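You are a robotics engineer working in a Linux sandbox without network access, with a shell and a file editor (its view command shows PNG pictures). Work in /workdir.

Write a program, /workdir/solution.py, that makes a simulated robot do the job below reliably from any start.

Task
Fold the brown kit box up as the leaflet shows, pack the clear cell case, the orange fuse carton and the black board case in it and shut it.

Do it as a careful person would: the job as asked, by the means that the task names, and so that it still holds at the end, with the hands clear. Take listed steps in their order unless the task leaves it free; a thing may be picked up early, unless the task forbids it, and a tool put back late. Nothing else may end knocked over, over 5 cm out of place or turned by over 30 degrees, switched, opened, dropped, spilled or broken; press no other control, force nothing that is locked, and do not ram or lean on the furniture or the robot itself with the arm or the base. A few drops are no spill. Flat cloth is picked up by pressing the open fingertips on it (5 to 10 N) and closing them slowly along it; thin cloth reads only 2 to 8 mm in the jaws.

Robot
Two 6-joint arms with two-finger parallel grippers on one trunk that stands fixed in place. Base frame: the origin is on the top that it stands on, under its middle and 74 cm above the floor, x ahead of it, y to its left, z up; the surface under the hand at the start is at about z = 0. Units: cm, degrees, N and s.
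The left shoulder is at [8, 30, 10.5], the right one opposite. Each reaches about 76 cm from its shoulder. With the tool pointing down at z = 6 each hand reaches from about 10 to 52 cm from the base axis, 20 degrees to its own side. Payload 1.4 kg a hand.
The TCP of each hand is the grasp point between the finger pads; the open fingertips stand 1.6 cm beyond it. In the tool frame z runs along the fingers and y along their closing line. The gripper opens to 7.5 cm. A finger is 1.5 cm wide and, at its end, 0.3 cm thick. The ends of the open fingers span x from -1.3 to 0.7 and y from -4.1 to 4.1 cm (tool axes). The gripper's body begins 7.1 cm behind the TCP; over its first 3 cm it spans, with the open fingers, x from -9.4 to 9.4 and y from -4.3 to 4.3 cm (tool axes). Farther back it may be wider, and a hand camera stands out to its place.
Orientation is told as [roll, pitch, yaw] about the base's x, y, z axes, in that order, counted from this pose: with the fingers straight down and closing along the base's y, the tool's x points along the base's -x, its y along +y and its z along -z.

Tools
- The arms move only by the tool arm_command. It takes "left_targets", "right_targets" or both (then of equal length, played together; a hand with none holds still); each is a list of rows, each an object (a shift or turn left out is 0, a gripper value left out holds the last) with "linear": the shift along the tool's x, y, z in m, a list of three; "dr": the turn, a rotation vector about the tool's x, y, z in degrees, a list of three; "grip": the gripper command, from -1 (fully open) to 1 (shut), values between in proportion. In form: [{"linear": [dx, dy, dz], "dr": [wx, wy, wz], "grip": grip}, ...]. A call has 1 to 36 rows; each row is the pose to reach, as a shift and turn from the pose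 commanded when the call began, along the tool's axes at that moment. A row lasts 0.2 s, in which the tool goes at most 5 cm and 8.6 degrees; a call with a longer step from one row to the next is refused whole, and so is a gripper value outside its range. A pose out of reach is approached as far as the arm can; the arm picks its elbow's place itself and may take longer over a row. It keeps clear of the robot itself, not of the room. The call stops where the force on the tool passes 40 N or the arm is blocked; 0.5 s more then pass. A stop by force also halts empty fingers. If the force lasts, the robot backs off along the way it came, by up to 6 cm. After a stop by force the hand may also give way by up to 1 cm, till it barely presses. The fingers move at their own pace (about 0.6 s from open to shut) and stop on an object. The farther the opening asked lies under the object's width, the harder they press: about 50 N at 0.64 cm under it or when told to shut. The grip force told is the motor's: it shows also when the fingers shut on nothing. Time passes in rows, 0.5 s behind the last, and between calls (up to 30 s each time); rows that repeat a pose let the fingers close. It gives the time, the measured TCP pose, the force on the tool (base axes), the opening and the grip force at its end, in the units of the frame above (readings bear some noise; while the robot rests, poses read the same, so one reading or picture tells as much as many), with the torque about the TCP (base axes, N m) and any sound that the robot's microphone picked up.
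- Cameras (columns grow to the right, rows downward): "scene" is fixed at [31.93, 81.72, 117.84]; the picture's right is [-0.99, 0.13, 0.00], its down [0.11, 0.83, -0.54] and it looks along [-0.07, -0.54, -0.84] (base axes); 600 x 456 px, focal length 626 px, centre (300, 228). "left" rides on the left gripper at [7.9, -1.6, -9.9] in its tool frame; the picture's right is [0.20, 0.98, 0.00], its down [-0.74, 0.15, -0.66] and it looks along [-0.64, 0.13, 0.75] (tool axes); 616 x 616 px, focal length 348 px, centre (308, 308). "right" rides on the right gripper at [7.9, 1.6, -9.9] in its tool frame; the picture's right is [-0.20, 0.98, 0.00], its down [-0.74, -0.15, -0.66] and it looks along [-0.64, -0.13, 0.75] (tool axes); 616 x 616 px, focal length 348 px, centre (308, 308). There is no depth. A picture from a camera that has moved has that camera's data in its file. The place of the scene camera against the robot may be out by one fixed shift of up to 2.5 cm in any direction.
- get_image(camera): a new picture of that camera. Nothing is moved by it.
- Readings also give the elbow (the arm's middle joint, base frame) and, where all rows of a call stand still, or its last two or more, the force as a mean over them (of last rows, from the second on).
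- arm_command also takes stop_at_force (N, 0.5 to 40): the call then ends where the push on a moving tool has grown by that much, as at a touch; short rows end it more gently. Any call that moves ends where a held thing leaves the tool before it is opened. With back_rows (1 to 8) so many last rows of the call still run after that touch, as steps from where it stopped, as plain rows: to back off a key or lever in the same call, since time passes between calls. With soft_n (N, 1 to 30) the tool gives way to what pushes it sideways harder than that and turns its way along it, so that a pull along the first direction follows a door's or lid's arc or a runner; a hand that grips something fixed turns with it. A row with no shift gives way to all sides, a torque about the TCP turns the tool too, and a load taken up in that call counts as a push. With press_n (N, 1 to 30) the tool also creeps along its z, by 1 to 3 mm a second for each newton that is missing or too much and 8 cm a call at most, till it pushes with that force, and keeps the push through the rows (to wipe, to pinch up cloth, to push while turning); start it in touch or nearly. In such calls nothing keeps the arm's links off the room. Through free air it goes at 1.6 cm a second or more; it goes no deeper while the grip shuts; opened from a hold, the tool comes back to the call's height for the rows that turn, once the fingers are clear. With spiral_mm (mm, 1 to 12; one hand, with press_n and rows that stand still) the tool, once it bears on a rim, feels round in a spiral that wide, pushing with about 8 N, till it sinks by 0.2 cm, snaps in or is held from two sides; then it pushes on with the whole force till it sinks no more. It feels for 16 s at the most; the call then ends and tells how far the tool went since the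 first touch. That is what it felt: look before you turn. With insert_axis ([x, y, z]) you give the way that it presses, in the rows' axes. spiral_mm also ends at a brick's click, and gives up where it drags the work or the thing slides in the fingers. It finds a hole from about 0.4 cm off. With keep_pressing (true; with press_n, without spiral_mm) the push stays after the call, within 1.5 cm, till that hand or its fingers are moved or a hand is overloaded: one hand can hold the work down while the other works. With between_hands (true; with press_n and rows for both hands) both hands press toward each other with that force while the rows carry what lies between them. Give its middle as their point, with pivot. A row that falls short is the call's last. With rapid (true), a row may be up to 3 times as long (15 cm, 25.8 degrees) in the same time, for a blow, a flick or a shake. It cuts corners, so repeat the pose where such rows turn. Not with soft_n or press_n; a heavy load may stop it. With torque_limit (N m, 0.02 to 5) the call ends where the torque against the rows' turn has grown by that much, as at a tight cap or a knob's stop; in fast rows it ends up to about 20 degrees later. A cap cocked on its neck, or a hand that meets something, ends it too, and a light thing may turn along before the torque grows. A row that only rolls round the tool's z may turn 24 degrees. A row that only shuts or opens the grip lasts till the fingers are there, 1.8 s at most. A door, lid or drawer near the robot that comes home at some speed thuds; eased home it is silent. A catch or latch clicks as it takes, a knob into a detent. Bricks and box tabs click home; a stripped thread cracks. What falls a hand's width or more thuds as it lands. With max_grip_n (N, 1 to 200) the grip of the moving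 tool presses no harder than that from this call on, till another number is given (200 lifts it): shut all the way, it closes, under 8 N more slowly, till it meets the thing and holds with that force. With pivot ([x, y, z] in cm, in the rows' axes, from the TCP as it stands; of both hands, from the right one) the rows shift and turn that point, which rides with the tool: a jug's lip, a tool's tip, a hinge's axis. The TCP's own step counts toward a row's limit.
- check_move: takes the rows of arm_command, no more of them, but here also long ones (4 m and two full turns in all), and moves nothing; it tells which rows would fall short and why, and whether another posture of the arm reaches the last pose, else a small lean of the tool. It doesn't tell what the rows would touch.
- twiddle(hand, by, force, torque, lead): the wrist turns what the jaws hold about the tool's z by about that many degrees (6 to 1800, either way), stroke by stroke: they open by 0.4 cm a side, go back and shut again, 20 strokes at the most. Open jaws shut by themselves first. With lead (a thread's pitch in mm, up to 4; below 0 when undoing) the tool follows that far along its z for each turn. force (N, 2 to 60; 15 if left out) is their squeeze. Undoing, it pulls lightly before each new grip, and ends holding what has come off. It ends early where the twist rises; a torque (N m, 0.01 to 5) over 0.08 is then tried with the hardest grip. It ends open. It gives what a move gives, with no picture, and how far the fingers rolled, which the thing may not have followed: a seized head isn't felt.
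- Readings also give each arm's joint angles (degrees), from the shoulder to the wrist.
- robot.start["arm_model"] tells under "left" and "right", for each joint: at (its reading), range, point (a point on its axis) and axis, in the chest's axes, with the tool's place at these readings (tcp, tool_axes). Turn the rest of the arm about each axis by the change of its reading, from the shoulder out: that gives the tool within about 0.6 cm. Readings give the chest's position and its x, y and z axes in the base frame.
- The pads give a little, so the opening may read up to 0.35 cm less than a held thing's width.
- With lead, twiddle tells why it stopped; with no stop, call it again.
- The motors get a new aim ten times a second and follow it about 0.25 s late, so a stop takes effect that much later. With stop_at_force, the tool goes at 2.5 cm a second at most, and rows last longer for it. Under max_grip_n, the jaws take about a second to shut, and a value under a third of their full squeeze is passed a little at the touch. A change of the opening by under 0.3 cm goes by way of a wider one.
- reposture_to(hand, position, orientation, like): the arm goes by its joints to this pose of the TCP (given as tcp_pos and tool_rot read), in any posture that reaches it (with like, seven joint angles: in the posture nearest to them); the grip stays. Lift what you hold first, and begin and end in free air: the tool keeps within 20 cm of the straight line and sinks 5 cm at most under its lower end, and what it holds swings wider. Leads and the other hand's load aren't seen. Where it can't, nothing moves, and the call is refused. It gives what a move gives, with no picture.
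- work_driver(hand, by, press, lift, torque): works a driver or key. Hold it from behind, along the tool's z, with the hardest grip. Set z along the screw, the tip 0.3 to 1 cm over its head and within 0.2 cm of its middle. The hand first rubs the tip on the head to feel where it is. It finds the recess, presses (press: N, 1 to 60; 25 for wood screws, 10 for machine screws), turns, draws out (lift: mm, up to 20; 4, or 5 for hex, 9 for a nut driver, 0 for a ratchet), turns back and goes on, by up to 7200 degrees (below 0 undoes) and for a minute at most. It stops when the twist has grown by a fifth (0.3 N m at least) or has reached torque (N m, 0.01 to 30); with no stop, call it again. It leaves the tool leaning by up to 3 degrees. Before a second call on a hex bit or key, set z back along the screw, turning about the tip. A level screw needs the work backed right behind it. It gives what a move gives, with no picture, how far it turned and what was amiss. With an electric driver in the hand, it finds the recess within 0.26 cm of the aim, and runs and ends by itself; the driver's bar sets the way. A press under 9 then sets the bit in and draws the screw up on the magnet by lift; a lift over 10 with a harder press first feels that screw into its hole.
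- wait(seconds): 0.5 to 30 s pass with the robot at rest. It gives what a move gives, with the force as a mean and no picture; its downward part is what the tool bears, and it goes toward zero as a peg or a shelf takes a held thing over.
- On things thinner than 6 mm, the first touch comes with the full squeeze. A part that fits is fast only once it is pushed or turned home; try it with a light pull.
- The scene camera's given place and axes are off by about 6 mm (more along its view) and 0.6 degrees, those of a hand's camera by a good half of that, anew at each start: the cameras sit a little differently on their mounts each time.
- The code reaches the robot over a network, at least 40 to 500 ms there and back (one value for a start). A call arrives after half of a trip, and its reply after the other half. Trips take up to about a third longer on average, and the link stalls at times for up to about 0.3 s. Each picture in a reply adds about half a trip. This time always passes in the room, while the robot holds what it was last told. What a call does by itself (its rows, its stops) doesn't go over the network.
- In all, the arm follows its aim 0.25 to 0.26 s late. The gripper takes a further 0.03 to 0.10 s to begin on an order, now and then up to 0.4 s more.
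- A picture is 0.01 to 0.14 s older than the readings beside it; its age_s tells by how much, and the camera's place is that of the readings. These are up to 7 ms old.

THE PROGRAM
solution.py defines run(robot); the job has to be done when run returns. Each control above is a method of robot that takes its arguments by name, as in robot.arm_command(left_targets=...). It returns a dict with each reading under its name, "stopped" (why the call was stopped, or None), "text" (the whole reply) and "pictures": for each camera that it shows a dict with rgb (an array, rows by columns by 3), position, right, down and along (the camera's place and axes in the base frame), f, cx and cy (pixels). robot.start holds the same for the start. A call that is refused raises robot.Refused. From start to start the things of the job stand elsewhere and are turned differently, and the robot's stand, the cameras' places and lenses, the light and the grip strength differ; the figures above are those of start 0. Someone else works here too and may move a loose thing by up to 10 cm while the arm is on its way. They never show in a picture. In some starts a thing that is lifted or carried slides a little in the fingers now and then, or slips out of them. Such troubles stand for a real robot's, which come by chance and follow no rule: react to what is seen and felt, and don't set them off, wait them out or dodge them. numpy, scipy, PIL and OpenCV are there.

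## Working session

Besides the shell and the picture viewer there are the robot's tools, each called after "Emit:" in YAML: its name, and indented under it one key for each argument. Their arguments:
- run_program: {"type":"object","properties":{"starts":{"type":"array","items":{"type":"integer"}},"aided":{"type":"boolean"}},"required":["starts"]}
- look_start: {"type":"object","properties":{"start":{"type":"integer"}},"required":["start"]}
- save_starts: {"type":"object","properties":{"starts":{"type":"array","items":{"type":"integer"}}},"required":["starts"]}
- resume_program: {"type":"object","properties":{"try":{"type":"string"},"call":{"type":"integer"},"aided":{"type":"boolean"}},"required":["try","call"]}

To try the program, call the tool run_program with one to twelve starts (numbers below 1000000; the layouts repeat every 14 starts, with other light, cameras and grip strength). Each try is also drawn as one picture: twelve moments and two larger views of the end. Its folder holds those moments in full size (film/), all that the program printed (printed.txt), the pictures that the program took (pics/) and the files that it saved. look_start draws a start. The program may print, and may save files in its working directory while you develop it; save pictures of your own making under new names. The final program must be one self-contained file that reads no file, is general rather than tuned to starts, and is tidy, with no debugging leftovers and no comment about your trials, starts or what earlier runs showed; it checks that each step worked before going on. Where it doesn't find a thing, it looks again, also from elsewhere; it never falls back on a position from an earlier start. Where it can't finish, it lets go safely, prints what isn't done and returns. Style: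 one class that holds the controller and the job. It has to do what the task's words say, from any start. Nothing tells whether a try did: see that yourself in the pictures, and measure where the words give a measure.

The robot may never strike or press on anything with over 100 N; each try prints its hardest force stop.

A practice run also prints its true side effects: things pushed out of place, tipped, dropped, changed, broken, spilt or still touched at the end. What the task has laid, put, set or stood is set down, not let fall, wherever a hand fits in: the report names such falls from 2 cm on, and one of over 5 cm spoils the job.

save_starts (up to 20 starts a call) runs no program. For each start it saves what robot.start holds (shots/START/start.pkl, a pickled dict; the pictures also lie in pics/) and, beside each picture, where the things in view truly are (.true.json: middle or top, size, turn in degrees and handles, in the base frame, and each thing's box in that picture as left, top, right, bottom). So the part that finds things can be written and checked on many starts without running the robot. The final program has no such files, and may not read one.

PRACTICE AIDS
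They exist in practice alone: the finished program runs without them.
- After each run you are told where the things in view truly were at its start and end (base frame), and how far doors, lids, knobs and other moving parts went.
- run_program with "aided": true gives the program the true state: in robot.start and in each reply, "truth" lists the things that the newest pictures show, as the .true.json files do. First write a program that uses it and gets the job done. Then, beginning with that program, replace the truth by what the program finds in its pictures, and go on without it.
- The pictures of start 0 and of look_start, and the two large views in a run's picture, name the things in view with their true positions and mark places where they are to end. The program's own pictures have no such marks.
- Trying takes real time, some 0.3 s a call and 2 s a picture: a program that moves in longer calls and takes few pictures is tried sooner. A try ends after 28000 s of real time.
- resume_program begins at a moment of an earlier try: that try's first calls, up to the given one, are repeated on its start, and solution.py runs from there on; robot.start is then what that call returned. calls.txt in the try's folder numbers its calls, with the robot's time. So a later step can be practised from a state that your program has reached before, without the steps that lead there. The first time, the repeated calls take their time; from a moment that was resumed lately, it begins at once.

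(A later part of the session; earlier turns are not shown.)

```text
truly, parts that move: brown kit box inner wall turns from 90 (shut) to 0 (open) degrees: 0 at the start, 0 to 111.3 on the way, 93.8 at the end; brown kit box wall top turns from 90 (shut) to 0 (open) degrees: -0 at the start, -0 to 96.6 on the way, 85.1 at the end; brown kit box left front ear turns from 90 (shut) to 0 (open) degrees: 0 at the start, -31.3 to 148.5 on the way, 89.5 at the end; brown kit box front wall turns from 90 (shut) to 0 (open) degrees: -0 at the start, -0.1 to 90.7 on the way, 89.2 at the end; brown kit box right front ear turns from 90 (shut) to 0 (open) degrees: 0 at the start, -67.4 to 160 on the way, 89.5 at the end; brown kit box left side turns from 90 (shut) to 0 (open) degrees: 0 at the start, 0 to 147.2 on the way, 89.5 at the end; brown kit box right side turns from 90 (shut) to 0 (open) degrees: 0 at the start, 0 to 158.3 on the way, 90.7 at the end; brown kit box left back ear turns from 90 (shut) to 0 (open) degrees: 0 at the start, -31.2 to 153.3 on the way, 89.2 at the end
black board case: a pose was out of reach
left back ear: the left arm has no free way
flap: stopped in row 1 (right hand): the arm was blocked (hand on something outside); the commanded pose is now the measured one
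Not done: the step "lid" and those after it, because it did not succeed in 8 tries.

start 134: the program ran to its end; ended at 1861 s after 954 calls; force stops 0; side effects: none; picture: runs/081_start134/film.png
truly, at the start (base frame, cm): brown kit box middle [30.5, 26.4, 0.2], turned 162.0 degrees; clear cell case middle [50.1, 37.3, 1.2], turned -80.0 degrees; orange fuse carton middle [43.7, 60.5, 1.4], turned 115.0 degrees; black board case middle [5.1, 14.0, 1.1], turned -124.0 degrees; brown kit box left front ear middle [43.7, 31.0, 0.2], turned to 0.0 degrees (shut 90.0, open 0.0); brown kit box left side middle [41.1, 22.9, 0.2], turned to 0.0 degrees (shut 90.0, open 0.0); brown kit box front wall middle [33.2, 34.4, 0.2], turned to -0.0 degrees (shut 90.0, open 0.0); brown kit box wall top middle [33.9, 36.6, 0.2], turned to -0.0 degrees (shut 90.0, open 0.0); brown kit box inner wall middle [34.6, 38.7, 0.2], turned to 0.0 degrees (shut 90.0, open 0.0); brown kit box left back ear middle [38.4, 15.1, 0.2], turned to 0.0 degrees (shut 90.0, open 0.0); brown kit box back wall middle [27.9, 18.5, 0.2], turned to -0.0 degrees (shut 90.0, open 0.0); brown kit box right front ear middle [22.7, 38.0, 0.2], turned to 0.0 degrees (shut 90.0, open 0.0); brown kit box right side middle [20.0, 29.9, 0.2], turned to 0.0 degrees (shut 90.0, open 0.0); brown kit box left lid wing middle [34.9, 7.6, 0.2], turned to 0.0 degrees (shut 90.0, open 0.0); brown kit box lid middle [25.4, 11.0, 0.2], turned to -0.0 degrees (shut 90.0, open 0.0); brown kit box right back ear middle [17.4, 22.1, 0.2], turned to 0.0 degrees (shut 90.0, open 0.0)
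truly, at the end (base frame, cm): brown kit box inside top [24.7, 2.6, 0.3], turned 90.0 degrees; brown kit box right side middle [24.9, 11.8, 2.1], turned to 89.7 degrees (shut 90.0, open 0.0); brown kit box left side middle [24.9, -6.5, 2.1], turned to 89.7 degrees (shut 90.0, open 0.0); brown kit box lid middle [24.2, 2.6, 3.8], turned to 95.3 degrees (shut 90.0, open 0.0); brown kit box wall top middle [31.0, 2.6, 4.1], turned to 79.6 degrees (shut 90.0, open 0.0); brown kit box back wall middle [18.4, 2.6, 2.1], turned to 87.0 degrees (shut 90.0, open 0.0); brown kit box inner wall middle [30.6, 2.6, 2.3], turned to 99.1 degrees (shut 90.0, open 0.0); brown kit box front wall middle [31.3, 2.6, 2.1], turned to 89.3 degrees (shut 90.0, open 0.0)
truly, parts that move: brown kit box left front ear turns from 90 (shut) to 0 (open) degrees: 0 at the start, -31.7 to 160.9 on the way, 89.5 at the end; brown kit box left side turns from 90 (shut) to 0 (open) degrees: 0 at the start, 0 to 147.3 on the way, 89.7 at the end; brown kit box front wall turns from 90 (shut) to 0 (open) degrees: -0 at the start, -0.1 to 90.9 on the way, 89.3 at the end; brown kit box wall top turns from 90 (shut) to 0 (open) degrees: -0 at the start, -0 to 98.2 on the way, 79.6 at the end; brown kit box inner wall turns from 90 (shut) to 0 (open) degrees: 0 at the start, 0 to 111.3 on the way, 99.1 at the end; brown kit box left back ear turns from 90 (shut) to 0 (open) degrees: 0 at the start, -31.7 to 154 on the way, 89.3 at the end; brown kit box back wall turns from 90 (shut) to 0 (open) degrees: -0 at the start, -0.4 to 90.7 on the way, 87 at the end; brown kit box right front ear turns from 90 (shut) to 0 (open) degrees: 0 at the start, -68.2 to 163.4 on the way, 89.5 at the end
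The box is folded, packed and shut.

start 135: the program ran to its end; ended at 1726 s after 882 calls; force stops 0; side effects: none; picture: runs/081_start135/film.png
truly, at the start (base frame, cm): brown kit box middle [20.9, -14.1, 0.2], turned 139.0 degrees; clear cell case middle [0.9, -11.5, 1.2], turned 148.0 degrees; brown kit box inside top [20.8, -14.3, 0.3], turned 139.0 degrees; orange fuse carton middle [20.2, 21.5, 1.4], turned -114.0 degrees; black board case middle [10.8, -47.2, 1.1], turned 38.0 degrees; parts bin middle [53.5, 35.0, 6.3], turned -90.0 degrees; brown kit box left side middle [29.2, -21.5, 0.2], turned to 0.0 degrees (shut 90.0, open 0.0); brown kit box left front ear middle [34.8, -15.1, 0.2], turned to 0.0 degrees (shut 90.0, open 0.0); brown kit box left back ear middle [23.7, -27.7, 0.2], turned to 0.0 degrees (shut 90.0, open 0.0); leaflet middle [54.7, -15.6, 13.3], turned -85.0 degrees; brown kit box left lid wing middle [17.6, -33.2, 0.2], turned to 0.0 degrees (shut 90.0, open 0.0); brown kit box front wall middle [26.4, -7.8, 0.2], turned to -0.0 degrees (shut 90.0, open 0.0); brown kit box back wall middle [15.3, -20.4, 0.2], turned to -0.0 degrees (shut 90.0, open 0.0); brown kit box wall top middle [27.9, -6.1, 0.2], turned to -0.0 degrees (shut 90.0, open 0.0); brown kit box inner wall middle [29.4, -4.4, 0.2], turned to 0.0 degrees (shut 90.0, open 0.0); brown kit box lid middle [10.2, -26.3, 0.2], turned to -0.0 degrees (shut 90.0, open 0.0)
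truly, at the end (base frame, cm): brown kit box left side middle [24.9, -11.0, 2.1], turned to 89.7 degrees (shut 90.0, open 0.0); brown kit box right side middle [25.3, 7.4, 2.1], turned to 89.6 degrees (shut 90.0, open 0.0); brown kit box right lid wing middle [24.8, 6.6, 2.5], turned to 101.6 degrees (shut 90.0, open 0.0); brown kit box lid middle [24.4, -1.8, 3.9], turned to 94.7 degrees (shut 90.0, open 0.0); brown kit box wall top middle [31.2, -1.9, 4.1], turned to 82.2 degrees (shut 90.0, open 0.0); brown kit box back wall middle [18.6, -1.7, 2.1], turned to 87.0 degrees (shut 90.0, open 0.0); brown kit box inner wall middle [30.8, -1.9, 2.2], turned to 96.7 degrees (shut 90.0, open 0.0); brown kit box front wall middle [31.5, -1.9, 2.1], turned to 89.3 degrees (shut 90.0, open 0.0); parts bin middle [53.5, 35.0, 6.3], turned -90.0 degrees; leaflet middle [55.6, -15.6, 13.3], turned -86.0 degrees
truly, parts that move: brown kit box left side turns from 90 (shut) to 0 (open) degrees: 0 at the start, 0 to 147.9 on the way, 89.7 at the end; brown kit box left front ear turns from 90 (shut) to 0 (open) degrees: 0 at the start, -34.3 to 157.4 on the way, 89.5 at the end; brown kit box left back ear turns from 90 (shut) to 0 (open) degrees: 0 at the start, -34.2 to 150.5 on the way, 89.3 at the end; brown kit box left lid wing turns from 90 (shut) to 0 (open) degrees: 0 at the start, 0 to 172 on the way, 101.7 at the end; brown kit box front wall turns from 90 (shut) to 0 (open) degrees: -0 at the start, -0.1 to 90.7 on the way, 89.3 at the end; brown kit box back wall turns from 90 (shut) to 0 (open) degrees: -0 at the start, -0.3 to 90.7 on the way, 87 at the end; brown kit box wall top turns from 90 (shut) to 0 (open) degrees: -0 at the start, -0 to 95.9 on the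 way, 82.2 at the end; brown kit box inner wall turns from 90 (shut) to 0 (open) degrees: 0 at the start, 0 to 111.3 on the way, 96.7 at the end
clear cell case: the clear cell case is not where it was
shut: a pose was out of reach
shut: a move was refused (row 1 steps farther than a row can; nothing moved)
The box is folded, packed and shut.

start 136: the program ran to its end; ended at 1873 s after 992 calls; force stops 0; side effects: none; picture: runs/081_start136/film.png
truly, at the start (base frame, cm): brown kit box middle [25.0, -11.5, 0.2], turned 161.0 degrees; clear cell case middle [8.9, -9.4, 1.2], turned 170.0 degrees; brown kit box inside top [24.9, -11.6, 0.3], turned 161.0 degrees; orange fuse carton middle [22.7, 14.8, 1.4], turned 180.0 degrees; black board case middle [3.5, -47.0, 1.1], turned -43.0 degrees; brown kit box left back ear middle [32.9, -22.9, 0.2], turned to 0.0 degrees (shut 90.0, open 0.0); brown kit box left lid wing middle [29.3, -30.3, 0.2], turned to 0.0 degrees (shut 90.0, open 0.0); parts bin middle [53.5, 25.0, 6.3], turned -90.0 degrees; leaflet middle [53.8, -17.4, 13.3], turned -83.0 degrees; brown kit box left side middle [35.5, -15.0, 0.2], turned to 0.0 degrees (shut 90.0, open 0.0); brown kit box back wall middle [22.3, -19.4, 0.2], turned to -0.0 degrees (shut 90.0, open 0.0); brown kit box lid middle [19.8, -26.9, 0.2], turned to -0.0 degrees (shut 90.0, open 0.0); brown kit box left front ear middle [38.2, -7.0, 0.2], turned to 0.0 degrees (shut 90.0, open 0.0); brown kit box lid flap middle [17.5, -33.9, 0.2], turned to 0.0 degrees (shut 90.0, open 0.0); brown kit box front wall middle [27.7, -3.5, 0.2], turned to -0.0 degrees (shut 90.0, open 0.0); brown kit box inner wall middle [29.1, 0.8, 0.2], turned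 to 0.0 degrees (shut 90.0, open 0.0)
truly, at the end (base frame, cm): brown kit box middle [26.2, -1.2, 0.2], turned 89.0 degrees; brown kit box left side middle [25.9, -10.4, 2.1], turned to 89.7 degrees (shut 90.0, open 0.0); brown kit box right side middle [26.4, 7.9, 2.1], turned to 89.9 degrees (shut 90.0, open 0.0); brown kit box right lid wing middle [25.9, 7.2, 2.4], turned to 101.1 degrees (shut 90.0, open 0.0); brown kit box right back ear middle [20.3, 5.9, 2.1], turned to 89.3 degrees (shut 90.0, open 0.0); brown kit box lid middle [25.5, -1.2, 3.8], turned to 95.2 degrees (shut 90.0, open 0.0); brown kit box wall top middle [32.3, -1.4, 4.1], turned to 80.2 degrees (shut 90.0, open 0.0); brown kit box back wall middle [19.7, -1.1, 2.1], turned to 87.0 degrees (shut 90.0, open 0.0); leaflet middle [54.5, -17.4, 13.3], turned -84.0 degrees; brown kit box inner wall middle [31.9, -1.4, 2.3], turned to 98.6 degrees (shut 90.0, open 0.0); brown kit box lid flap middle [31.4, -1.4, 2.1], turned to 84.3 degrees (shut 90.0, open 0.0); brown kit box front wall middle [32.6, -1.4, 2.1], turned to 89.3 degrees (shut 90.0, open 0.0); parts bin middle [53.5, 25.0, 6.3], turned -90.0 degrees
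truly, parts that move: brown kit box left back ear turns from 90 (shut) to 0 (open) degrees: 0 at the start, -18.3 to 150.2 on the way, 89.3 at the end; brown kit box left lid wing turns from 90 (shut) to 0 (open) degrees: 0 at the start, 0 to 162.7 on the way, 95 at the end; brown kit box left side turns from 90 (shut) to 0 (open) degrees: 0 at the start, 0 to 142.5 on the way, 89.7 at the end; brown kit box back wall turns from 90 (shut) to 0 (open) degrees: -0 at the start, -0.4 to 90.7 on the way, 87 at the end; brown kit box lid turns from 90 (shut) to 0 (open) degrees: -0 at the start, -3.5 to 95.2 on the way, 95.2 at the end; brown kit box left front ear turns from 90 (shut) to 0 (open) degrees: 0 at the start, -18.4 to 156.5 on the way, 89.5 at the end; brown kit box lid flap turns from 90 (shut) to 0 (open) degrees: 0 at the start, 0 to 118.3 on the way, 84.3 at the end; brown kit box front wall turns from 90 (shut) to 0 (open) degrees: -0 at the start, -0.1 to 90.7 on the way, 89.3 at the end
right side: stopped in row 1 (right hand): the arm was blocked; the commanded pose is now the measured one
The box is folded, packed and shut.

start 137: the program ran to its end; ended at 2368 s after 1187 calls; force stops 0; side effects: none; picture: runs/081_start137/film.png
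truly, at the start (base frame, cm): brown kit box middle [20.1, 15.5, 0.2], turned -46.0 degrees; clear cell case middle [26.7, 46.5, 1.2], turned 118.0 degrees; orange fuse carton middle [52.5, 32.4, 1.4], turned 139.0 degrees; black board case middle [0.0, 13.4, 1.1], turned -7.0 degrees; brown kit box right front ear middle [21.8, 1.6, 0.2], turned to 0.0 degrees (shut 90.0, open 0.0); brown kit box left lid wing middle [24.8, 34.2, 0.2], turned to 0.0 degrees (shut 90.0, open 0.0); leaflet middle [50.7, 1.1, 13.3], turned -126.0 degrees; brown kit box right side middle [27.9, 7.5, 0.2], turned to 0.0 degrees (shut 90.0, open 0.0); brown kit box left back ear middle [18.3, 29.2, 0.2], turned to 0.0 degrees (shut 90.0, open 0.0); brown kit box lid flap middle [37.0, 32.0, 0.2], turned to 0.0 degrees (shut 90.0, open 0.0); brown kit box inner wall middle [10.9, 6.4, 0.2], turned to 0.0 degrees (shut 90.0, open 0.0); brown kit box wall top middle [12.5, 8.0, 0.2], turned to -0.0 degrees (shut 90.0, open 0.0); brown kit box lid middle [31.7, 26.8, 0.2], turned to -0.0 degrees (shut 90.0, open 0.0); brown kit box front wall middle [14.1, 9.6, 0.2], turned to -0.0 degrees (shut 90.0, open 0.0); brown kit box right back ear middle [33.8, 13.4, 0.2], turned to 0.0 degrees (shut 90.0, open 0.0); brown kit box left side middle [12.3, 23.4, 0.2], turned to 0.0 degrees (shut 90.0, open 0.0)
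truly, at the end (base frame, cm): brown kit box middle [26.4, 5.6, 0.2], turned 89.0 degrees; brown kit box right side middle [26.5, 14.8, 2.1], turned to 89.8 degrees (shut 90.0, open 0.0); brown kit box right lid wing middle [26.0, 14.1, 2.3], turned to 101.4 degrees (shut 90.0, open 0.0); brown kit box lid middle [25.7, 5.7, 3.7], turned to 96.0 degrees (shut 90.0, open 0.0); brown kit box back wall middle [19.9, 5.7, 2.1], turned to 87.1 degrees (shut 90.0, open 0.0); brown kit box wall top middle [32.5, 5.6, 4.1], turned to 80.9 degrees (shut 90.0, open 0.0); brown kit box inner wall middle [32.2, 5.6, 2.2], turned to 97.9 degrees (shut 90.0, open 0.0); brown kit box front wall middle [32.9, 5.6, 2.1], turned to 89.3 degrees (shut 90.0, open 0.0); brown kit box left side middle [26.3, -3.5, 2.1], turned to 89.8 degrees (shut 90.0, open 0.0)
truly, parts that move: brown kit box right front ear turns from 90 (shut) to 0 (open) degrees: 0 at the start, -45.1 to 151.5 on the way, 89.5 at the end; brown kit box left lid wing turns from 90 (shut) to 0 (open) degrees: 0 at the start, 0 to 172 on the way, 101.5 at the end; brown kit box right side turns from 90 (shut) to 0 (open) degrees: 0 at the start, 0 to 150.8 on the way, 89.8 at the end; brown kit box left back ear turns from 90 (shut) to 0 (open) degrees: 0 at the start, -47.2 to 133.9 on the way, 89.3 at the end; brown kit box lid flap turns from 90 (shut) to 0 (open) degrees: 0 at the start, 0 to 124.9 on the way, 83.4 at the end; brown kit box inner wall turns from 90 (shut) to 0 (open) degrees: 0 at the start, 0 to 111.3 on the way, 97.9 at the end; brown kit box wall top turns from 90 (shut) to 0 (open) degrees: -0 at the start, -0 to 98.1 on the way, 80.9 at the end; brown kit box lid turns from 90 (shut) to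 0 (open) degrees: -0 at the start, -3.6 to 96 on the way, 96 at the end
left side: stopped in row 2 (left hand): the arm was blocked (hand on something outside); the commanded pose is now the measured one
left side: stopped in row 2 (left hand): the arm was blocked (hand on something outside); the commanded pose is now the measured one
left side: stopped in row 2 (left hand): the arm was blocked (hand on something outside); the commanded pose is now the measured one
left side: stopped in row 2 (left hand): the arm was blocked (hand on something outside); the commanded pose is now the measured one
left side: stopped in row 2 (left hand): the arm was blocked (hand on something outside); the commanded pose is now the measured one
right side: a pose was out of reach
right wing: stopped in row 1 (right hand): the arm was blocked (hand on something outside); the commanded pose is now the measured one
The box is folded, packed and shut.

start 138: the program ran to its end; ended at 1696 s after 938 calls; force stops 0; side effects: none; picture: runs/081_start138/film.png
truly, at the start (base frame, cm): brown kit box middle [27.1, 33.3, 0.2], turned 81.0 degrees; clear cell case middle [28.7, 59.2, 1.2], turned 152.0 degrees; orange fuse carton middle [45.4, 48.1, 1.4], turned -30.0 degrees; black board case middle [9.2, 9.3, 1.1], turned -133.0 degrees; brown kit box inner wall middle [39.9, 31.2, 0.2], turned to 0.0 degrees (shut 90.0, open 0.0); brown kit box wall top middle [37.7, 31.6, 0.2], turned to -0.0 degrees (shut 90.0, open 0.0); brown kit box front wall middle [35.4, 32.0, 0.2], turned to -0.0 degrees (shut 90.0, open 0.0); brown kit box left front ear middle [33.7, 21.0, 0.2], turned to 0.0 degrees (shut 90.0, open 0.0); brown kit box right front ear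 middle [37.3, 42.9, 0.2], turned to 0.0 degrees (shut 90.0, open 0.0); brown kit box left side middle [25.4, 22.3, 0.2], turned to 0.0 degrees (shut 90.0, open 0.0); brown kit box right side middle [28.9, 44.3, 0.2], turned to 0.0 degrees (shut 90.0, open 0.0); brown kit box back wall middle [18.9, 34.7, 0.2], turned to -0.0 degrees (shut 90.0, open 0.0); leaflet middle [54.7, 8.8, 13.3], turned -142.0 degrees; brown kit box left back ear middle [17.2, 23.7, 0.2], turned to 0.0 degrees (shut 90.0, open 0.0); brown kit box right back ear middle [20.7, 45.6, 0.2], turned to 0.0 degrees (shut 90.0, open 0.0); brown kit box lid middle [11.1, 35.9, 0.2], turned to 0.0 degrees (shut 90.0, open 0.0)
truly, at the end (base frame, cm): brown kit box middle [24.1, 10.2, 0.2], turned 94.0 degrees; brown kit box inside top [23.9, 10.2, 0.3], turned 94.0 degrees; brown kit box right lid wing middle [23.0, 18.6, 2.4], turned to 96.9 degrees (shut 90.0, open 0.0); brown kit box right side middle [23.4, 19.3, 2.1], turned to 90.1 degrees (shut 90.0, open 0.0); brown kit box right back ear middle [17.5, 16.6, 2.1], turned to 89.3 degrees (shut 90.0, open 0.0); brown kit box lid middle [23.4, 10.1, 3.9], turned to 94.8 degrees (shut 90.0, open 0.0); brown kit box wall top middle [30.2, 10.6, 4.1], turned to 79.4 degrees (shut 90.0, open 0.0); brown kit box back wall middle [17.6, 9.7, 2.1], turned to 86.9 degrees (shut 90.0, open 0.0); brown kit box lid flap middle [29.4, 10.6, 2.2], turned to 84.6 degrees (shut 90.0, open 0.0); brown kit box inner wall middle [29.8, 10.6, 2.3], turned to 99.3 degrees (shut 90.0, open 0.0); brown kit box front wall middle [30.5, 10.7, 2.1], turned to 89.3 degrees (shut 90.0, open 0.0); brown kit box left side middle [24.8, 1.1, 2.1], turned to 90.1 degrees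 (shut 90.0, open 0.0)
truly, parts that move: brown kit box inner wall turns from 90 (shut) to 0 (open) degrees: 0 at the start, 0 to 115.1 on the way, 99.3 at the end; brown kit box wall top turns from 90 (shut) to 0 (open) degrees: -0 at the start, -0 to 95.4 on the way, 79.4 at the end; brown kit box front wall turns from 90 (shut) to 0 (open) degrees: -0 at the start, -0.1 to 90.7 on the way, 89.3 at the end; brown kit box left front ear turns from 90 (shut) to 0 (open) degrees: 0 at the start, -47.3 to 153.2 on the way, 89.5 at the end; brown kit box right front ear turns from 90 (shut) to 0 (open) degrees: 0 at the start, -32.6 to 159.2 on the way, 89.5 at the end; brown kit box left side turns from 90 (shut) to 0 (open) degrees: 0 at the start, 0 to 151.3 on the way, 90.1 at the end; brown kit box right side turns from 90 (shut) to 0 (open) degrees: 0 at the start, 0 to 147.5 on the way, 90.1 at the end; brown kit box back wall turns from 90 (shut) to 0 (open) degrees: -0 at the start, -0.4 to 90.7 on the way, 86.9 at the end
The box is folded, packed and shut.

start 139: the program ran to its end; ended at 2034 s after 902 calls; force stops 0; side effects: none; picture: runs/081_start139/film.png
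truly, at the start (base frame, cm): brown kit box middle [27.9, 29.6, 0.2], turned -81.0 degrees; clear cell case middle [43.5, 52.8, 1.2], turned 92.0 degrees; brown kit box inside top [28.0, 29.6, 0.3], turned -81.0 degrees; orange fuse carton middle [57.9, 42.7, 1.4], turned -95.0 degrees; black board case middle [17.4, 7.7, 1.1], turned -9.0 degrees; brown kit box left side middle [26.0, 40.5, 0.2], turned to 0.0 degrees (shut 90.0, open 0.0); brown kit box left front ear middle [17.7, 39.1, 0.2], turned to 0.0 degrees (shut 90.0, open 0.0); brown kit box left back ear middle [34.2, 41.9, 0.2], turned to 0.0 degrees (shut 90.0, open 0.0); brown kit box left lid wing middle [42.4, 42.3, 0.2], turned to 0.0 degrees (shut 90.0, open 0.0); brown kit box front wall middle [19.6, 28.2, 0.2], turned to -0.0 degrees (shut 90.0, open 0.0); leaflet middle [57.4, 5.5, 13.3], turned -141.0 degrees; brown kit box wall top middle [17.3, 27.8, 0.2], turned to -0.0 degrees (shut 90.0, open 0.0); brown kit box back wall middle [36.1, 30.9, 0.2], turned to -0.0 degrees (shut 90.0, open 0.0); brown kit box inner wall middle [15.1, 27.4, 0.2], turned to 0.0 degrees (shut 90.0, open 0.0); brown kit box lid middle [43.9, 32.2, 0.2], turned to -0.0 degrees (shut 90.0, open 0.0); brown kit box lid flap middle [51.2, 33.4, 0.2], turned to 0.0 degrees (shut 90.0, open 0.0)
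truly, at the end (base frame, cm): brown kit box inside top [25.0, 6.0, 0.3], turned 91.0 degrees; brown kit box right lid wing middle [24.6, 14.5, 2.5], turned to 100.1 degrees (shut 90.0, open 0.0); brown kit box right side middle [25.0, 15.2, 2.1], turned to 89.6 degrees (shut 90.0, open 0.0); brown kit box lid middle [24.4, 6.0, 3.9], turned to 94.2 degrees (shut 90.0, open 0.0); brown kit box wall top middle [31.2, 6.1, 4.1], turned to 77.8 degrees (shut 90.0, open 0.0); brown kit box back wall middle [18.6, 6.0, 2.1], turned to 86.9 degrees (shut 90.0, open 0.0); brown kit box lid flap middle [30.4, 6.1, 2.3], turned to 85.2 degrees (shut 90.0, open 0.0); brown kit box inner wall middle [30.8, 6.1, 2.3], turned to 100.9 degrees (shut 90.0, open 0.0); brown kit box front wall middle [31.6, 6.1, 2.1], turned to 89.4 degrees (shut 90.0, open 0.0); brown kit box left side middle [25.2, -3.1, 2.1], turned to 89.6 degrees (shut 90.0, open 0.0); brown kit box left lid wing middle [24.7, -2.4, 2.5], turned to 102.0 degrees (shut 90.0, open 0.0)
truly, parts that move: brown kit box left side turns from 90 (shut) to 0 (open) degrees: 0 at the start, 0 to 145.7 on the way, 89.6 at the end; brown kit box left front ear turns from 90 (shut) to 0 (open) degrees: 0 at the start, -27.3 to 153.5 on the way, 89.5 at the end; brown kit box left back ear turns from 90 (shut) to 0 (open) degrees: 0 at the start, -27.3 to 153.9 on the way, 89.3 at the end; brown kit box left lid wing turns from 90 (shut) to 0 (open) degrees: 0 at the start, 0 to 172 on the way, 102 at the end; brown kit box front wall turns from 90 (shut) to 0 (open) degrees: -0 at the start, -0.1 to 90.7 on the way, 89.4 at the end; brown kit box wall top turns from 90 (shut) to 0 (open) degrees: -0 at the start, -0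 to 86.8 on the way, 77.8 at the end; brown kit box back wall turns from 90 (shut) to 0 (open) degrees: -0 at the start, -0.3 to 90.7 on the way, 86.9 at the end; brown kit box inner wall turns from 90 (shut) to 0 (open) degrees: 0 at the start, 0 to 113.6 on the way, 100.9 at the end
left side: a pose was out of reach
left side: a move was refused (row 1 steps farther than a row can; nothing moved)
shut: the left arm has no free way
The box is folded, packed and shut.
```

```bash
cd /workdir; echo ==132; sed -n '/STEP 16/,$p' runs/081_start132/log.txt | grep -vE " see |item |  take" | cut -c1-150 | head -48
```

```text
==132
#713 t1355 STEP 16 flap fold_wing cpu56 pics121
#714 t1355   station flap 1.29 [ 24.  18. -95.] cpu0.8
#714 t1355  slide left [0.  9.3 1.7] [ 0.  0. -1.] 13 [ 24.  18. -95.]
#719 t1369   slide l [0.2 9.3 2.6] e[ 0.2 -0.  -0.1] F[1. 1. 3.] w3.5 | 
#720 t1373   slide l [0.1 9.3 1.5] e[ 0.1 -0.  -0.2] F[-2.  0.  2.] w0.2 | 
#725 t1381   slide l [-0.   9.1  6.6] e[-0.  -0.2 -0.1] F[-2. -5. -4.] w3.5 | box[ 24.3  18.4 -95. ]
#727 t1382 PLAN flap [ 24.2  18.1 -95.4] 1.5 right [26.7 -2.7  6. ] [-0.6  0.1 -0.8] 0 hold[15.6 -3.   0.3][ 0.4 -0.2 -0.9]
#737 t1403   under r [24.2 -2.7  0.7] e[ 0.3  0.  -0.4] F[5. 0. 0.] w0.0 | 
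#738 t1404   down r [24.  -2.7  0.3] e[ 0.1  0.  -0.2] F[-2.  2.  1.] w0.0 | 
#739 t1405   fold_wing l [15.5 -2.9  1.6] e[-0.   0.1  0.2] F[ 0. -1.  4.] w0.0 |  tilt8 z1.1
#740 t1409   fold_wing l [15.7 -2.7  0.2] e[ 0.1  0.3 -0.1] F[-6. -1. 26.] w0.0 | flap=37 tilt16 z1.9
#743 t1412     ! ['stopped in row 1 (right hand): the arm was blocked (hand on something outside); the commanded pose is now the measured one'] [0.6, 
#743 t1412 LET GO Trouble('stopped in row 1 (right hand): the arm was blocked (hand on something outside); the commanded pose is now the measured one'
#753 t1432   search scene True [ 23.6  18.4 -93.5] err [-0.  -0.5 -0.5]
#761 t1450 SAW flap 70/18±3.1 back 15/16±0.5 | back=16 flap=18 box[ 23.6  18.9 -93. ]
#761 t1450 STEP 17 lid raise_back cpu60 pics130
#762 t1450   station lid 1.21 [  24.    13.5 -105. ] cpu0.6
#762 t1450  slide left [0.  9.3 1.7] [ 0.  0. -1.] 5 [  24.    13.5 -105. ]
#767 t1463   slide l [0.  9.4 2.7] e[0.  0.1 0. ] F[2. 1. 2.] w3.5 | 
#768 t1467   slide l [0.1 9.2 1.4] e[ 0.1 -0.1 -0.3] F[-0. -1.  2.] w0.2 | 
#771 t1473   slide l [-0.   8.9  6.5] e[-0.  -0.4 -0.2] F[ 0.  1. -2.] w3.5 | box[  24.3   14.3 -104. ]
#773 t1474 PLAN lid [  24.1   13.8 -104.9] 1.3 right [23.6  2.4  8. ] [-0.3 -0.3 -0.9] 0 hold[ 1.  -4.   0.3][ 0.4 -0.  -0.9]
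#786 t1500   under r [23.6  2.1  1.1] e[-0.  -0.3  0.1] F[2. 2. 6.] w0.0 | back=2 lid=-3 flap=17
#788 t1506   raise r [ 3.9  3.2 14.1] e[-1.1  0.2  0.2] F[ 8. -2. -4.] w0.0 | back=11
#790 t1516   back r [20.1  2.3 13.7] e[-0.1 -0.  -0.1] F[-1. -2. -4.] w0.0 | flap=14
#796 t1526 SAW back 11/11±1.0 | 
#797 t1526   station lid 1.17 [  24.    13.5 -105. ] cpu0.5
#797 t1526 PLAN lid [  24.4   13.7 -104.1] 0.9 right [23.6  2.4  8. ] [-0.3 -0.3 -0.9] 0 hold[ 1.  -4.   0.3][ 0.4 -0.  -0.9]
#810 t1555   under r [23.6  2.3  1. ] e[-0.  -0.1  0. ] F[-1.  2.  4.] w0.0 | back=2
#812 t1561   raise r [ 3.9  3.  14.2] e[-1.1  0.   0.3] F[ 8. -2. -4.] w0.0 | back=10 box[  24.3   14.2 -105. ]
#814 t1570   back r [20.4  2.3 13.7] e[ 0.2 -0.1 -0.1] F[-1. -1. -4.] w0.0 | 
#820 t1581 SAW back -4/11±1.4 | 
#821 t1581   station lid 1.53 [  24.1   13.3 -104.8] cpu0.5
#821 t1581 PLAN lid [  24.1   13.3 -104.8] 1.3 right [23.6  2.4  8. ] [-0.3 -0.3 -0.9] 0 hold[ 1.  -4.   0.3][ 0.4 -0.  -0.9]
#834 t1609   under r [23.6  2.2  1.1] e[-0.  -0.2  0.2] F[-3.  3.  4.] w0.0 | back=2
#836 t1616   raise r [ 3.7  3.1 14. ] e[-1.3  0.1  0.1] F[ 8. -3. -6.] w0.0 | back=10
#838 t1625   back r [20.2  2.4 13.8] e[-0.  0. -0.] F[-4. -0. -1.] w0.0 | 
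#847 t1640 SAW back 2/10±0.6 | 
#848 t1640   station lid 1.24 [  24.    10.5 -105. ] cpu0.6
#848 t1640  slide left [0.  9.3 1.7] [ 0.  0. -1.] 3 [  24.    10.5 -105. ]
#854 t1657   slide l [0.1 9.3 2.7] e[ 0.1 -0.  -0. ] F[-0.  2.  3.] w3.5 | 
#855 t1661   slide l [0.  9.3 1.6] e[ 0.  -0.  -0.1] F[-0. -2.  1.] w0.2 | 
#858 t1666   slide l [-0.3  9.1  6.4] e[-0.3 -0.2 -0.3] F[-1. -2. -4.] w3.5 | box[  24.4   11.7 -105. ]
#860 t1668 PLAN lid [  24.3   11.  -104.6] 1.3 right [23.6 -2.4  8. ] [-0.3  0.3 -0.9] 0 hold[ 1.  -4.   0.3][ 0.4 -0.  -0.9]
#872 t1688   under r [23.6 -2.3  1. ] e[-0.   0.1  0.1] F[-0.  0.  4.] w0.0 | back=2
#874 t1695   raise r [ 3.8 -2.9 14.1] e[-1.2  0.1  0.2] F[ 8.  1. -5.] w0.0 | back=10
#876 t1704   back r [20.4 -2.3 13.7] e[ 0.2  0.1 -0.1] F[-0. -2. -3.] w0.0 | 
#882 t1714 SAW back 7/10±1.1 | 
```

```bash
cd /workdir; echo ==129; sed -n '1,/STEP 4 /p' runs/081_start129/log.txt | grep -E "STEP|CARRY|DRAG|LET|lies|now" | cut -c1-150; sed -n '/STEP 18/,$p' runs/081_start129/log.txt | grep -vE "  slide [lr] |  take" | cut -c1-150 | head -120
```

```text
==129
#22 t36 STEP 1 clear cell case set_aside cpu3 pics6
#22 t36 STEP 2 orange fuse carton set_aside cpu3 pics6
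#22 t36 STEP 3 black board case set_aside cpu3 pics6
#22 t36 DRAG black board case [ 9.8  4.1 45. ]
#31 t52   now [15.   3.8 43.5]
#31 t52 DRAG black board case [15.   3.8 43.5]
#39 t65   now [19.8  3.7 43. ]
#39 t65 DRAG black board case [19.8  3.7 43. ]
#47 t78   now [25.1  3.8 44.5]
#47 t78 LET GO Trouble('no hand can carry the black board case')
#53 t86 CARRY black board case [25.1  3.8 44.5] [ 27.  -21.   23.2]
#83 t138   lies [ 26.8 -21.   23.5] truly [26.9, -21.1, 1.1] -57.0 0
#83 t138 STEP 4 left side fold_side cpu14 pics20
#768 t1366 STEP 18 clear cell case pack cpu56 pics128
#768 t1366   station pack 1.14 [ 19.  11. -60.] cpu0.8
#769 t1366   item cell scene 0.69 err [-0.8  0.5  2. ]
#769 t1366   item fuse scene 0.8 err [-0.4  0.5 -6. ]
#769 t1366   item board scene 0.81 err [ 2.8  1.2 35. ]
#769 t1366   station pack 1.14 [ 19.  11. -60.] cpu0.7
#769 t1366  slide left [0.  9.3 1.7] [ 0.  0. -1.] 11 [ 19.  11. -60.]
#774 t1379   see left True 61 6 d [-0.   0.1  0.1] err [-0.8 -0.1 -0.2] 
#783 t1393   see left True 69 9 d [ 0.2  0.3 -0.5] err [-0.7  0.1 -0.4] 
#783 t1393 PLAN pack [ 19.2  11.3 -60.4] 1.4 None
#783 t1393 CARRY clear cell case [35.8 56.  16. ] [0.  4.8 0. ]
#786 t1398   item cell left 1.01 err [-1.2  0.1  0. ]
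#788 t1403   jaws left 4.35 [35.8 56.   0.7]
#790 t1410   jaws left 4.35 [23.3 13.6  5.6]
#792 t1411   see left True 91 2 d [-0.  -0.1  0.2] err [-0.8 -0.  -0.3] 
#799 t1420   lies [0.  4.9 0. ] truly [0.3 4.7 1.5] -1.0 0
#799 t1420 STEP 19 orange fuse carton pack cpu59 pics134
#799 t1420   station pack 0.84 [ 22.  11. -60.] cpu2.1
#800 t1420   item fuse scene 0.82 err [-0.4  0.4 -6. ]
#800 t1420   item board scene 0.0 err [0. 0. 0.]
#800 t1420   station pack 0.84 [ 22.  11. -60.] cpu1.8
#800 t1420  slide right [ 0.  -9.3  1.7] [ 0.  0. -1.] 3 [ 22.  11. -60.]
#804 t1435   see right True 88 1 d [ 0.  -0.1  0.1] err [-0.8 -0.1 -0.1] 
#811 t1445   see right True 113 1 d [-0.1 -0.2  0.2] err [-0.5 -0.4  0.1] 
#811 t1445 PLAN pack [ 21.9  10.7 -59.9] 1.1 None
#811 t1445 CARRY orange fuse carton [54.7 48.9 81.5] [0. 0. 0.]
#816 t1458   item fuse left 0.95 err [-0.6  0.5 -1. ]
#817 t1460     ! ['stopped in row 6 (left hand): the force on the tool passed its limit at 40 N (the readings are from after the stop); the commanded 
#817 t1460 LET GO Trouble('stopped in row 6 (left hand): the force on the tool passed its limit at 40 N (the readings are from after the stop); the co
#825 t1472   search scene True [ 21.6  10.4 -59.3] err [-0.8 -0.7  0.7]
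#826 t1472   item fuse scene 0.81 err [-0.5  0.3 -5.5]
#826 t1472   station pack 1.36 [ 21.6  10.4 -59.3] cpu0.5
#827 t1472   item board scene 0.0 err [0. 0. 0.]
#827 t1472   item fuse scene 0.81 err [-0.4  0.2 -6.5]
#827 t1472   station pack 1.36 [ 21.6  10.4 -59.3] cpu0.5
#827 t1472 PLAN pack [ 21.6  10.4 -59.3] 1.2 None
#827 t1472 CARRY orange fuse carton [55.2 49.3 85.5] [0. 0. 0.]
#830 t1479   see left True 110 4 d [-0.   0.5 -0.4] err [-0.8 -0.2  0.3] 
#830 t1479 CAL left True [-0.1  0.1  1.4  3.2  0.7 -0.6] [ 0.2 -1.1  0.1  0.9 -0.2 -0.1  0.1 -0.2  0.3]
#834 t1488   item fuse left 0.73 err [-0.5  0.7  1. ]
#836 t1494   jaws left 3.17 [55.3 52.   1.6]
#838 t1502   jaws left 3.17 [22.6  8.7  6.2]
#840 t1504   see left True 21 3 d [-0.1 -0.  -0. ] err [-0.8 -0.2  0.3] 
#847 t1512   lies [0. 0. 0.] truly [-0.  -0.1  1.7] -1.0 0
#847 t1512 STEP 20 black board case pack cpu66 pics145
#847 t1512   station pack 0.1 [ 17.5 -11.   67.5] cpu2.9
#848 t1512   item board scene 0.0 err [0. 0. 0.]
#848 t1512   station pack 0.1 [ 17.5 -11.   67.5] cpu3.0
#848 t1512  slide left [ 0.  -9.3  1.7] [ 0.  0. -1.] 29 [20.1 -5.2 57.1]
#851 t1522   see left True 150 0 d [ 0.1  0.1 -0. ] err [-0.8 -0.1  0.2] 
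#864 t1541   see left True 91 0 d [ 0.2  0.  -0. ] err [-0.6  0.   0.2] 
#864 t1541  slide right [0.  9.3 1.7] [ 0.  0. -1.] 6 [ 17.5 -11.   67.5]
#868 t1550   see right True 115 3 d [-0.   0.  -0.1] err [-0.6  0.1  0.1] 
#876 t1562   see right True 57 3 d [ 0.1 -0.1 -0.1] err [-0.5 -0.1 -0.4] 
#876 t1562 PLAN pack [ 17.6 -10.9  67.6] 0.9 None
#876 t1562 CARRY black board case [ 29.7 -19.9  58. ] [-0.  -4.8 -0. ]
#879 t1569   item board right 1.0 err [-0.5  0.1  0. ]
#879 t1569 LET GO Trouble('no hand can carry the black board case')
#885 t1577   search scene True [ 17.6 -11.   73.8] err [-0.5 -0.2  5.8]
#885 t1577 DRAG black board case [ 26.5 -21.4  28. ]
#888 t1585   see right True 62 6 d [-0.2  0.3 -5.4] err [-0.7  0.1  0.5] 
#888 t1585 CAL right True [ 0.  -0.5  0.5 -0.6 -0.1 -0.1] [ 0.2 -0.9  0.  -0.7  0.1 -0.2  0.3  0.1 -1.3]
#892 t1592   item board right 0.17 err [ 0.5 -1.7  4. ]
#892 t1592 LET GO Trouble('the black board case is not where it was')
#898 t1599   search scene True [ 17.3 -11.8  69.3] err [-0.8 -1.   1.3]
#899 t1599   item board scene 0.71 err [ 2.5 -0.3 12.5]
#899 t1599   station pack 0.6 [ 17.3 -11.8  69.3] cpu1.1
#900 t1599   item board scene 0.69 err [ 2.6 -0.6  1. ]
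#900 t1599   station pack 0.6 [ 17.3 -11.8  69.3] cpu1.2
#900 t1599 PLAN pack [ 17.3 -11.8  69.3] 0.9 None
#900 t1599 CARRY black board case [ 29.5 -21.8  40.5] [-0.  -4.8 -0. ]
#903 t1606   see right True 86 9 d [ 0.2  1.1 -0.9] err [-0.6  0.1  0.4] 
#903 t1606 CAL right True [ 0.1 -0.6  0.5 -0.6 -0.1 -0.1] [ 0.2 -0.8  0.  -0.7  0.1 -0.2  0.3  0.1 -1.3]
#906 t1612   item board right 0.85 err [-0.9 -0.4  0. ]
#906 t1612 LET GO Trouble('no hand can carry the black board case')
#912 t1620   search scene True [ 17.4 -11.4  68.6] err [-0.7 -0.6  0.6]
#912 t1620 DRAG black board case [ 26.1 -21.9  28. ]
#915 t1628   see right True 77 2 d [ 0.   0.7 -0.3] err [-0.6  0.1  0.3] 
#915 t1628 CAL right True [ 0.1 -0.6  0.5 -0.6 -0.1 -0.1] [ 0.2 -0.8  0.  -0.7  0.1 -0.2  0.3  0.1 -1.3]
#919 t1637   item board right 0.91 err [-0.4 -0.4  0. ]
#924 t1648   item board right 0.97 err [-0.8 -0.2  4. ]
#924 t1648   now [ 21.4 -13.4  69. ]
#924 t1648 CARRY black board case [ 21.4 -13.4  69. ] [51.  45.  18.4]
#929 t1664   item board left 0.98 err [-0.8  0.2 -2. ]
#931 t1669   jaws left 0.17 [ 19.7 -15.5   4.1]
#931 t1669 LET GO Trouble('the jaws have not got the black board case')
#932 t1671     ! ["left hand out of reach, approached as far as the arm can: row 1 (row 1: the arm can't take that pose from this posture; short by 0.
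#939 t1683   search scene True [13.8 -7.4 65.3] err [-0.8 -0.8  0.3]
#940 t1683   item board scene 0.09 err [-0.8 -0.9  3.5]
#944 t1691   item board right 1.13 err [-0.9  0.1 -2.5]
#944 t1691   station pack 0.77 [13.8 -7.4 65.3] cpu0.4
#945 t1691   item board scene 0.09 err [-0.8 -0.7  2.5]
#945 t1691   station pack 0.77 [13.8 -7.4 65.3] cpu0.4
#945 t1691 PLAN pack [13.8 -7.4 65.3] 1.2 None
#945 t1691 CARRY black board case [ 23.1 -14.3  64.5] [-0.  -4.8 -0. ]
#950 t1704   see left True 106 0 d [0.1 0.7 0.5] err [-0.7 -0.2  0.8] 
#950 t1704 CAL left True [-0.1  0.1  1.3  3.3  0.7 -0.6] [ 0.1 -1.1  0.1  0.8 -0.2 -0.1  0.1 -0.1  0.4]
#955 t1715   item board left 1.07 err [-0.9  0.3 -2.5]
#957 t1734   jaws left 4.75 [ 23.1 -14.    0.6]
#958 t1736   jaws left 4.75 [ 21.3 -12.1   6.5]
#960 t1737   see left False 40 42 d [0. 0. 0.] err [ 0.6 -1.5 -1.2] 
#964 t1753 LET GO Trouble('the box is not where it was')
#971 t1766   search scene True [13.8 -8.1 63.9] err [-1.  -1.4 -0.1]
#971 t1766   station pack 0.62 [13.8 -8.1 63.9] cpu0.3
#972 t1766   item board scene 0.0 err [0. 0. 0.]
#972 t1766   station pack 0.62 [13.8 -8.1 63.9] cpu0.3
#972 t1766 PLAN pack [13.8 -8.1 63.9] 1.0 None
#972 t1766 CARRY black board case [ 23.1 -14.1  64.5] [-0.  -4.8 -0. ]
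#975 t1772   see left True 144 4 d [0.1 1.  0.6] err [-1.  -0.4  0.5] 
#975 t1772 CAL left True [-0.1  0.1  1.3  3.3  0.7 -0.6] [ 0.1 -1.1  0.1  0.9 -0.3 -0.1  0.1 -0.1  0.3]
#980 t1782   item board left 1.09 err [-0.5  0.2  0. ]
#982 t1801   jaws left 4.73 [ 23.3 -14.3   0.6]
#983 t1803   jaws left 4.73 [ 21.2 -12.5   6.4]
#985 t1804   see left False 37 43 d [0. 0. 0.] err [ 0.4 -2.  -0.5] 
#989 t1821 LET GO Trouble('the box is not where it was')
#996 t1833   search scene True [14.3 -7.5 63.2] err [-1.  -0.9 -0.8]
#996 t1833   station pack 0.77 [14.3 -7.5 63.2] cpu0.4
#997 t1833   item board scene 0.0 err [0. 0. 0.]
#997 t1833   station pack 0.77 [14.3 -7.5 63.2] cpu0.4
#997 t1833 PLAN pack [14.3 -7.5 63.2] 1.1 None
```

```bash
cd /workdir; for k in 131 135 139; do echo == $k; sed -n '/STEP 21/,$p' runs/081_start$k/log.txt | grep -B4 -A2 -E "LET GO" | grep -vE " see " | cut -c1-260; done; echo ==137; sed -n '/STEP 4 /,/STEP 5 /p' runs/081_start137/log.txt | grep -E "PLAN|lift|bite|!|SAW|sweep" | cut -c1-170 | head -24; echo ==130;  sed -n '/STEP 4 /,/STEP 6 /p' runs/081_start130/log.txt | grep -E -B2 "  !" | cut -c1-250 | head -24
```

```text
== 131
#935 t1607   squeeze l [-2.2 -4.8  7.3] e[ 0.3 -0.3 -0.3] F[ 3. -2. -2.] w4.7 r [ 6.8 -4.5  2. ] e[-0.4  0.1  0. ] F[ 4.  1. -0.] w0.0 | back=84 RBE=89 lid=73 flap=105
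#936 t1608   squeeze l [-2.2 -4.8  7.2] e[-0.1 -0.3 -0.2] F[ 1. -2.  1.] w3.8 r [ 6.8 -4.5  1.9] e[-0.4  0.1  0. ] F[2. 2. 2.] w0.0 | flap=117
#937 t1609   squeeze l [-2.2 -4.8  7.2] e[-0.1 -0.3 -0.2] F[ 2. -3. -0.] w3.8 r [ 6.8 -4.5  2. ] e[-0.4  0.1  0. ] F[3. 0. 1.] w0.0 | 
#938 t1610   squeeze l [-2.2 -4.8  7.2] e[-0.  -0.3 -0.2] F[-8.  2.  4.] w3.8 r [ 6.8 -4.5  2. ] e[-0.4  0.1  0. ] F[4. 1. 2.] w0.0 | 
#938 t1610 LET GO Trouble('forced after fold')
#945 t1624   search scene True [  26.5    1.1 -182.8] err [-0.4 -0.7 -0.8]
--
#1120 t1927   draw l [-3.  -4.7 10.6] e[ 0.2 -0.2 -0.5] F[2. 0. 2.] w6.8 | back=77 lid=52 LW=107
#1121 t1929   draw_lid r [-5.9  7.1  7.2] e[0.1 0.1 0. ] F[ 7.  0. -2.] w0.0 | LW=102
#1126 t1936   swing f3 l [-4.7 -4.6  9.1] e[ 0.5 -0.1 -0.4] F[-4.  3.  4.] w6.8 | back=91 lid=61
#1128 t1943     ! ["right hand out of reach, approached as far as the arm can: row 4 (row 4: the arm can't take that pose from this posture; short by 3.2 cm and 4.0 degre"] [2.0, -1.6, 2.2] [0.1, -0.4, 2.2]
#1128 t1943 LET GO Trouble('a pose was out of reach')
#1134 t1950 LET GO Trouble('a move was refused (row 1 steps farther than a row can; nothing moved)')
#1140 t1958   search scene True [ 26.3   2.1 177.2] err [-0.1 -0.6 -1.8]
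== 135
#819 t1608   take l [-2.5 -5.8  3.4] e[-0.   0.  -0.1] F[-2. -1.  2.] w0.0 | 
#820 t1610   take l [-2.5 -5.9  2.5] e[ 0.  -0.1 -0. ] F[-0. -3. 18.] w0.0 | 
#821 t1613     ! ["right hand out of reach, approached as far as the arm can: row 10 (row 10: the arm can't take that pose from this posture; short by 1.0 cm and 3.0 deg"] [0.3, 2.3, 16.2] [-1.2, 0.1, 0.6]
#821 t1613 LET GO Trouble('a pose was out of reach')
#827 t1620 LET GO Trouble('a move was refused (row 1 steps farther than a row can; nothing moved)')
#833 t1627   search scene True [  24.9   -1.3 -180.2] err [0.4 0.4 0.8]
#833 t1627   station shut 1.76 [  24.9   -1.3 -180.2] cpu0.9
== 139
#880 t1964   tuck r [-2.5  4.7  4.6] e[ 0.2  0.2 -0.2] F[5. 6. 2.] w3.8 l [6.3 4.2 2.4] e[-0.4 -0.3  0.3] F[5. 1. 1.] w0.0 | back=86 lid=85
#881 t1967   press r [-3.1  4.8  4.3] e[ 0.8  0.3 -0.3] F[0. 0. 8.] w5.4 l [6.5 4.3 2.2] e[-0.2 -0.2  0.2] F[-0. -0. -0.] w0.0 | back=89 lid=94 flap=85
#882 t1968   shut_lid l [7.7 4.4 5.3] e[-0.1 -0.1  0. ] F[ 1.  0. -4.] w0.0 | 
#887 t1988     ! ["left hand out of reach, approached as far as the arm can: row 14 (row 14: the arm can't take that pose from this posture; short by 1.0 cm and 5.0 degr"] [-1.0, 0.3, -1.1] [-0.4, 0.2, -3.0]
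#889 t2003 LET GO Trouble('the left arm has no free way')
#896 t2021   search scene True [  23.6    5.7 -179.1] err [-1.5 -0.3 -0.1]
==137
#87 t177 PLAN left side [21.8  8.5 44.9] 0.4 left [-3.  12.2  3.4] [ 0.  -0.1 -1. ] -1 hold[-3.  -7.3  0.3][ 0.2  0.1 -1. ]
#101 t207   bite l [-2.6 10.3  0.6] e[ 0.4 -0.5  0.3] F[-1. 15. 11.] w4.6 | 
#107 t214   lift False f17.0 l [-6.2  1.8  5.6] e[-3.2 -8.6  3.7] F[-3. -0. -1.] w4.4 | 
#111 t222   bite l [-2.5 10.2  0.6] e[ 0.5 -0.6  0.3] F[ 4. 20.  8.] w4.6 | 
#113 t225     ! ['stopped in row 2 (left hand): the arm was blocked (hand on something outside); the commanded pose is now the measured one'] [-2.7, 0.5, 0.2] [1.1, -1.1,
#128 t256 SAW LS 2/1±1.7 LFE -0/0±1.4 LBE 2/0±2.9 | 
#152 t308 PLAN left side [24.2 12.1 45.5] 0.5 left [ 3.  12.2  3.4] [ 0.  -0.1 -1. ] 1 hold[ 3.  -7.3  0.3][ 0.1  0.2 -1. ]
#166 t337   bite l [ 3.2 10.3  0.5] e[ 0.2 -0.5  0.2] F[-1. 21.  6.] w4.6 | 
#168 t340     ! ['stopped in row 2 (left hand): the arm was blocked (hand on something outside); the commanded pose is now the measured one'] [-0.5, 1.3, -0.1] [3.0, 1.9,
#182 t367 SAW LS 0/0±2.0 LFE 2/0±2.6 LBE -0/0±1.6 | 
#194 t388 PLAN left side [22.4  9.1 45.3] 0.1 left [-3.  12.2  3.4] [ 0.  -0.1 -1. ] -1 hold[-3.  -7.3  0.3][ 0.2  0.1 -1. ]
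#208 t418   bite l [-2.6 10.2  0.6] e[ 0.4 -0.6  0.3] F[ 2. 20.  6.] w4.6 | 
#213 t424     ! ['stopped in row 2 (left hand): the arm was blocked (hand on something outside); the commanded pose is now the measured one'] [-1.6, 0.4, 0.2] [1.3, -1.3,
#231 t459 SAW LS -0/-0±1.3 LFE 0/0±1.0 LBE 2/0±2.2 | 
#243 t480 PLAN left side [24.6 12.4 46.2] 0.5 left [ 3.  12.2  3.4] [ 0.  -0.1 -1. ] 1 hold[ 3.  -4.3  0.3][ 0.2  0.4 -0.9]
#257 t507   bite l [ 3.  10.2  0.5] e[ 0.  -0.6  0.3] F[-1. 22. 10.] w4.6 | 
#261 t512     ! ['stopped in row 2 (left hand): the arm was blocked (hand on something outside); the commanded pose is now the measured one'] [-0.3, 1.1, -0.2] [1.5, 1.1,
#275 t538 SAW LS 2/-0±2.0 LFE -0/0±1.7 LBE -0/0±2.6 | 
#287 t556 PLAN left side [22.7  9.3 45.5] 0.0 left [-3.  12.2  3.4] [ 0.  -0.1 -1. ] -1 hold[-3.  -7.3  0.3][ 0.2  0.1 -1. ]
#302 t589   bite l [-2.5 10.2  0.6] e[ 0.5 -0.6  0.3] F[ 2. 18.  8.] w4.7 | 
#304 t592     ! ['stopped in row 2 (left hand): the arm was blocked (hand on something outside); the commanded pose is now the measured one'] [-2.3, -0.1, -0.7] [1.0, -2.
#318 t620 SAW LS 3/1±2.1 LFE -1/0±4.9 LBE -3/0±2.9 | 
#330 t639 PLAN left side [24.3 12.7 46. ] 0.7 left [ 3.  12.2  3.4] [ 0.  -0.1 -1. ] 1 hold[ 3.  -7.3  0.3][ 0.1  0.2 -1. ]
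#344 t669   bite l [ 3.1 10.3  0.5] e[ 0.1 -0.5  0.2] F[-2. 19.  6.] w4.7 | 
==130
#72 t138   down l [ 3.2 11.9  0.4] e[0.2 0.2 0.1] F[1. 2. 9.] w4.5 | 
#73 t140   bite l [ 2.9 10.2  0.4] e[-0.1 -0.6  0.1] F[ 2. 19.  6.] w4.6 | 
#80 t147     ! ['stopped in row 1 (left hand): the arm was blocked; the commanded pose is now the measured one'] [-2.4, 0.3, -2.3] [-0.4, 0.3, 2.3]
--
#104 t190   see right True 67 0 d [0. 0. 0.] err [ 0.5 -0.1  0.1] 
#105 t192   take r [ 3.  -7.5  1.4] e[-0.  -0.2  0.1] F[0. 0. 2.] w0.0 | 
#106 t194     ! ["right hand out of reach, approached as far as the arm can: row 5 (row 5: the arm would meet the robot's body; short by 0.3 cm and 1.0 degrees)"] [-0.2, 1.2, -0.7] [-0.2, -2.3, 8.1]
--
#122 t221   see right True 67 0 d [0.  0.1 0.1] err [ 0.5 -0.1 -0. ] 
#123 t222   take r [ 2.9 -7.5  1.5] e[-0.1 -0.1  0.2] F[-2.  2.  2.] w0.0 | 
#124 t224     ! ["right hand out of reach, approached as far as the arm can: row 5 (row 5: the arm would meet the robot's body; short by 0.3 cm and 1.0 degrees)"] [0.2, -2.5, -2.7] [-1.0, 0.9, 8.2]
--
#140 t250   see right True 67 1 d [ 0.   0.1 -0. ] err [ 0.4 -0.1  0. ] 
#141 t251   take r [ 2.9 -7.2  1.4] e[-0.1  0.1  0.1] F[-2.  1.  2.] w0.0 | 
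#142 t253     ! ["right hand out of reach, approached as far as the arm can: row 6 (row 6: the arm would meet the robot's body; short by 1.4 cm and 2.0 degrees)"] [-0.2, -2.5, -2.0] [-0.6, -2.7, 7.6]
```

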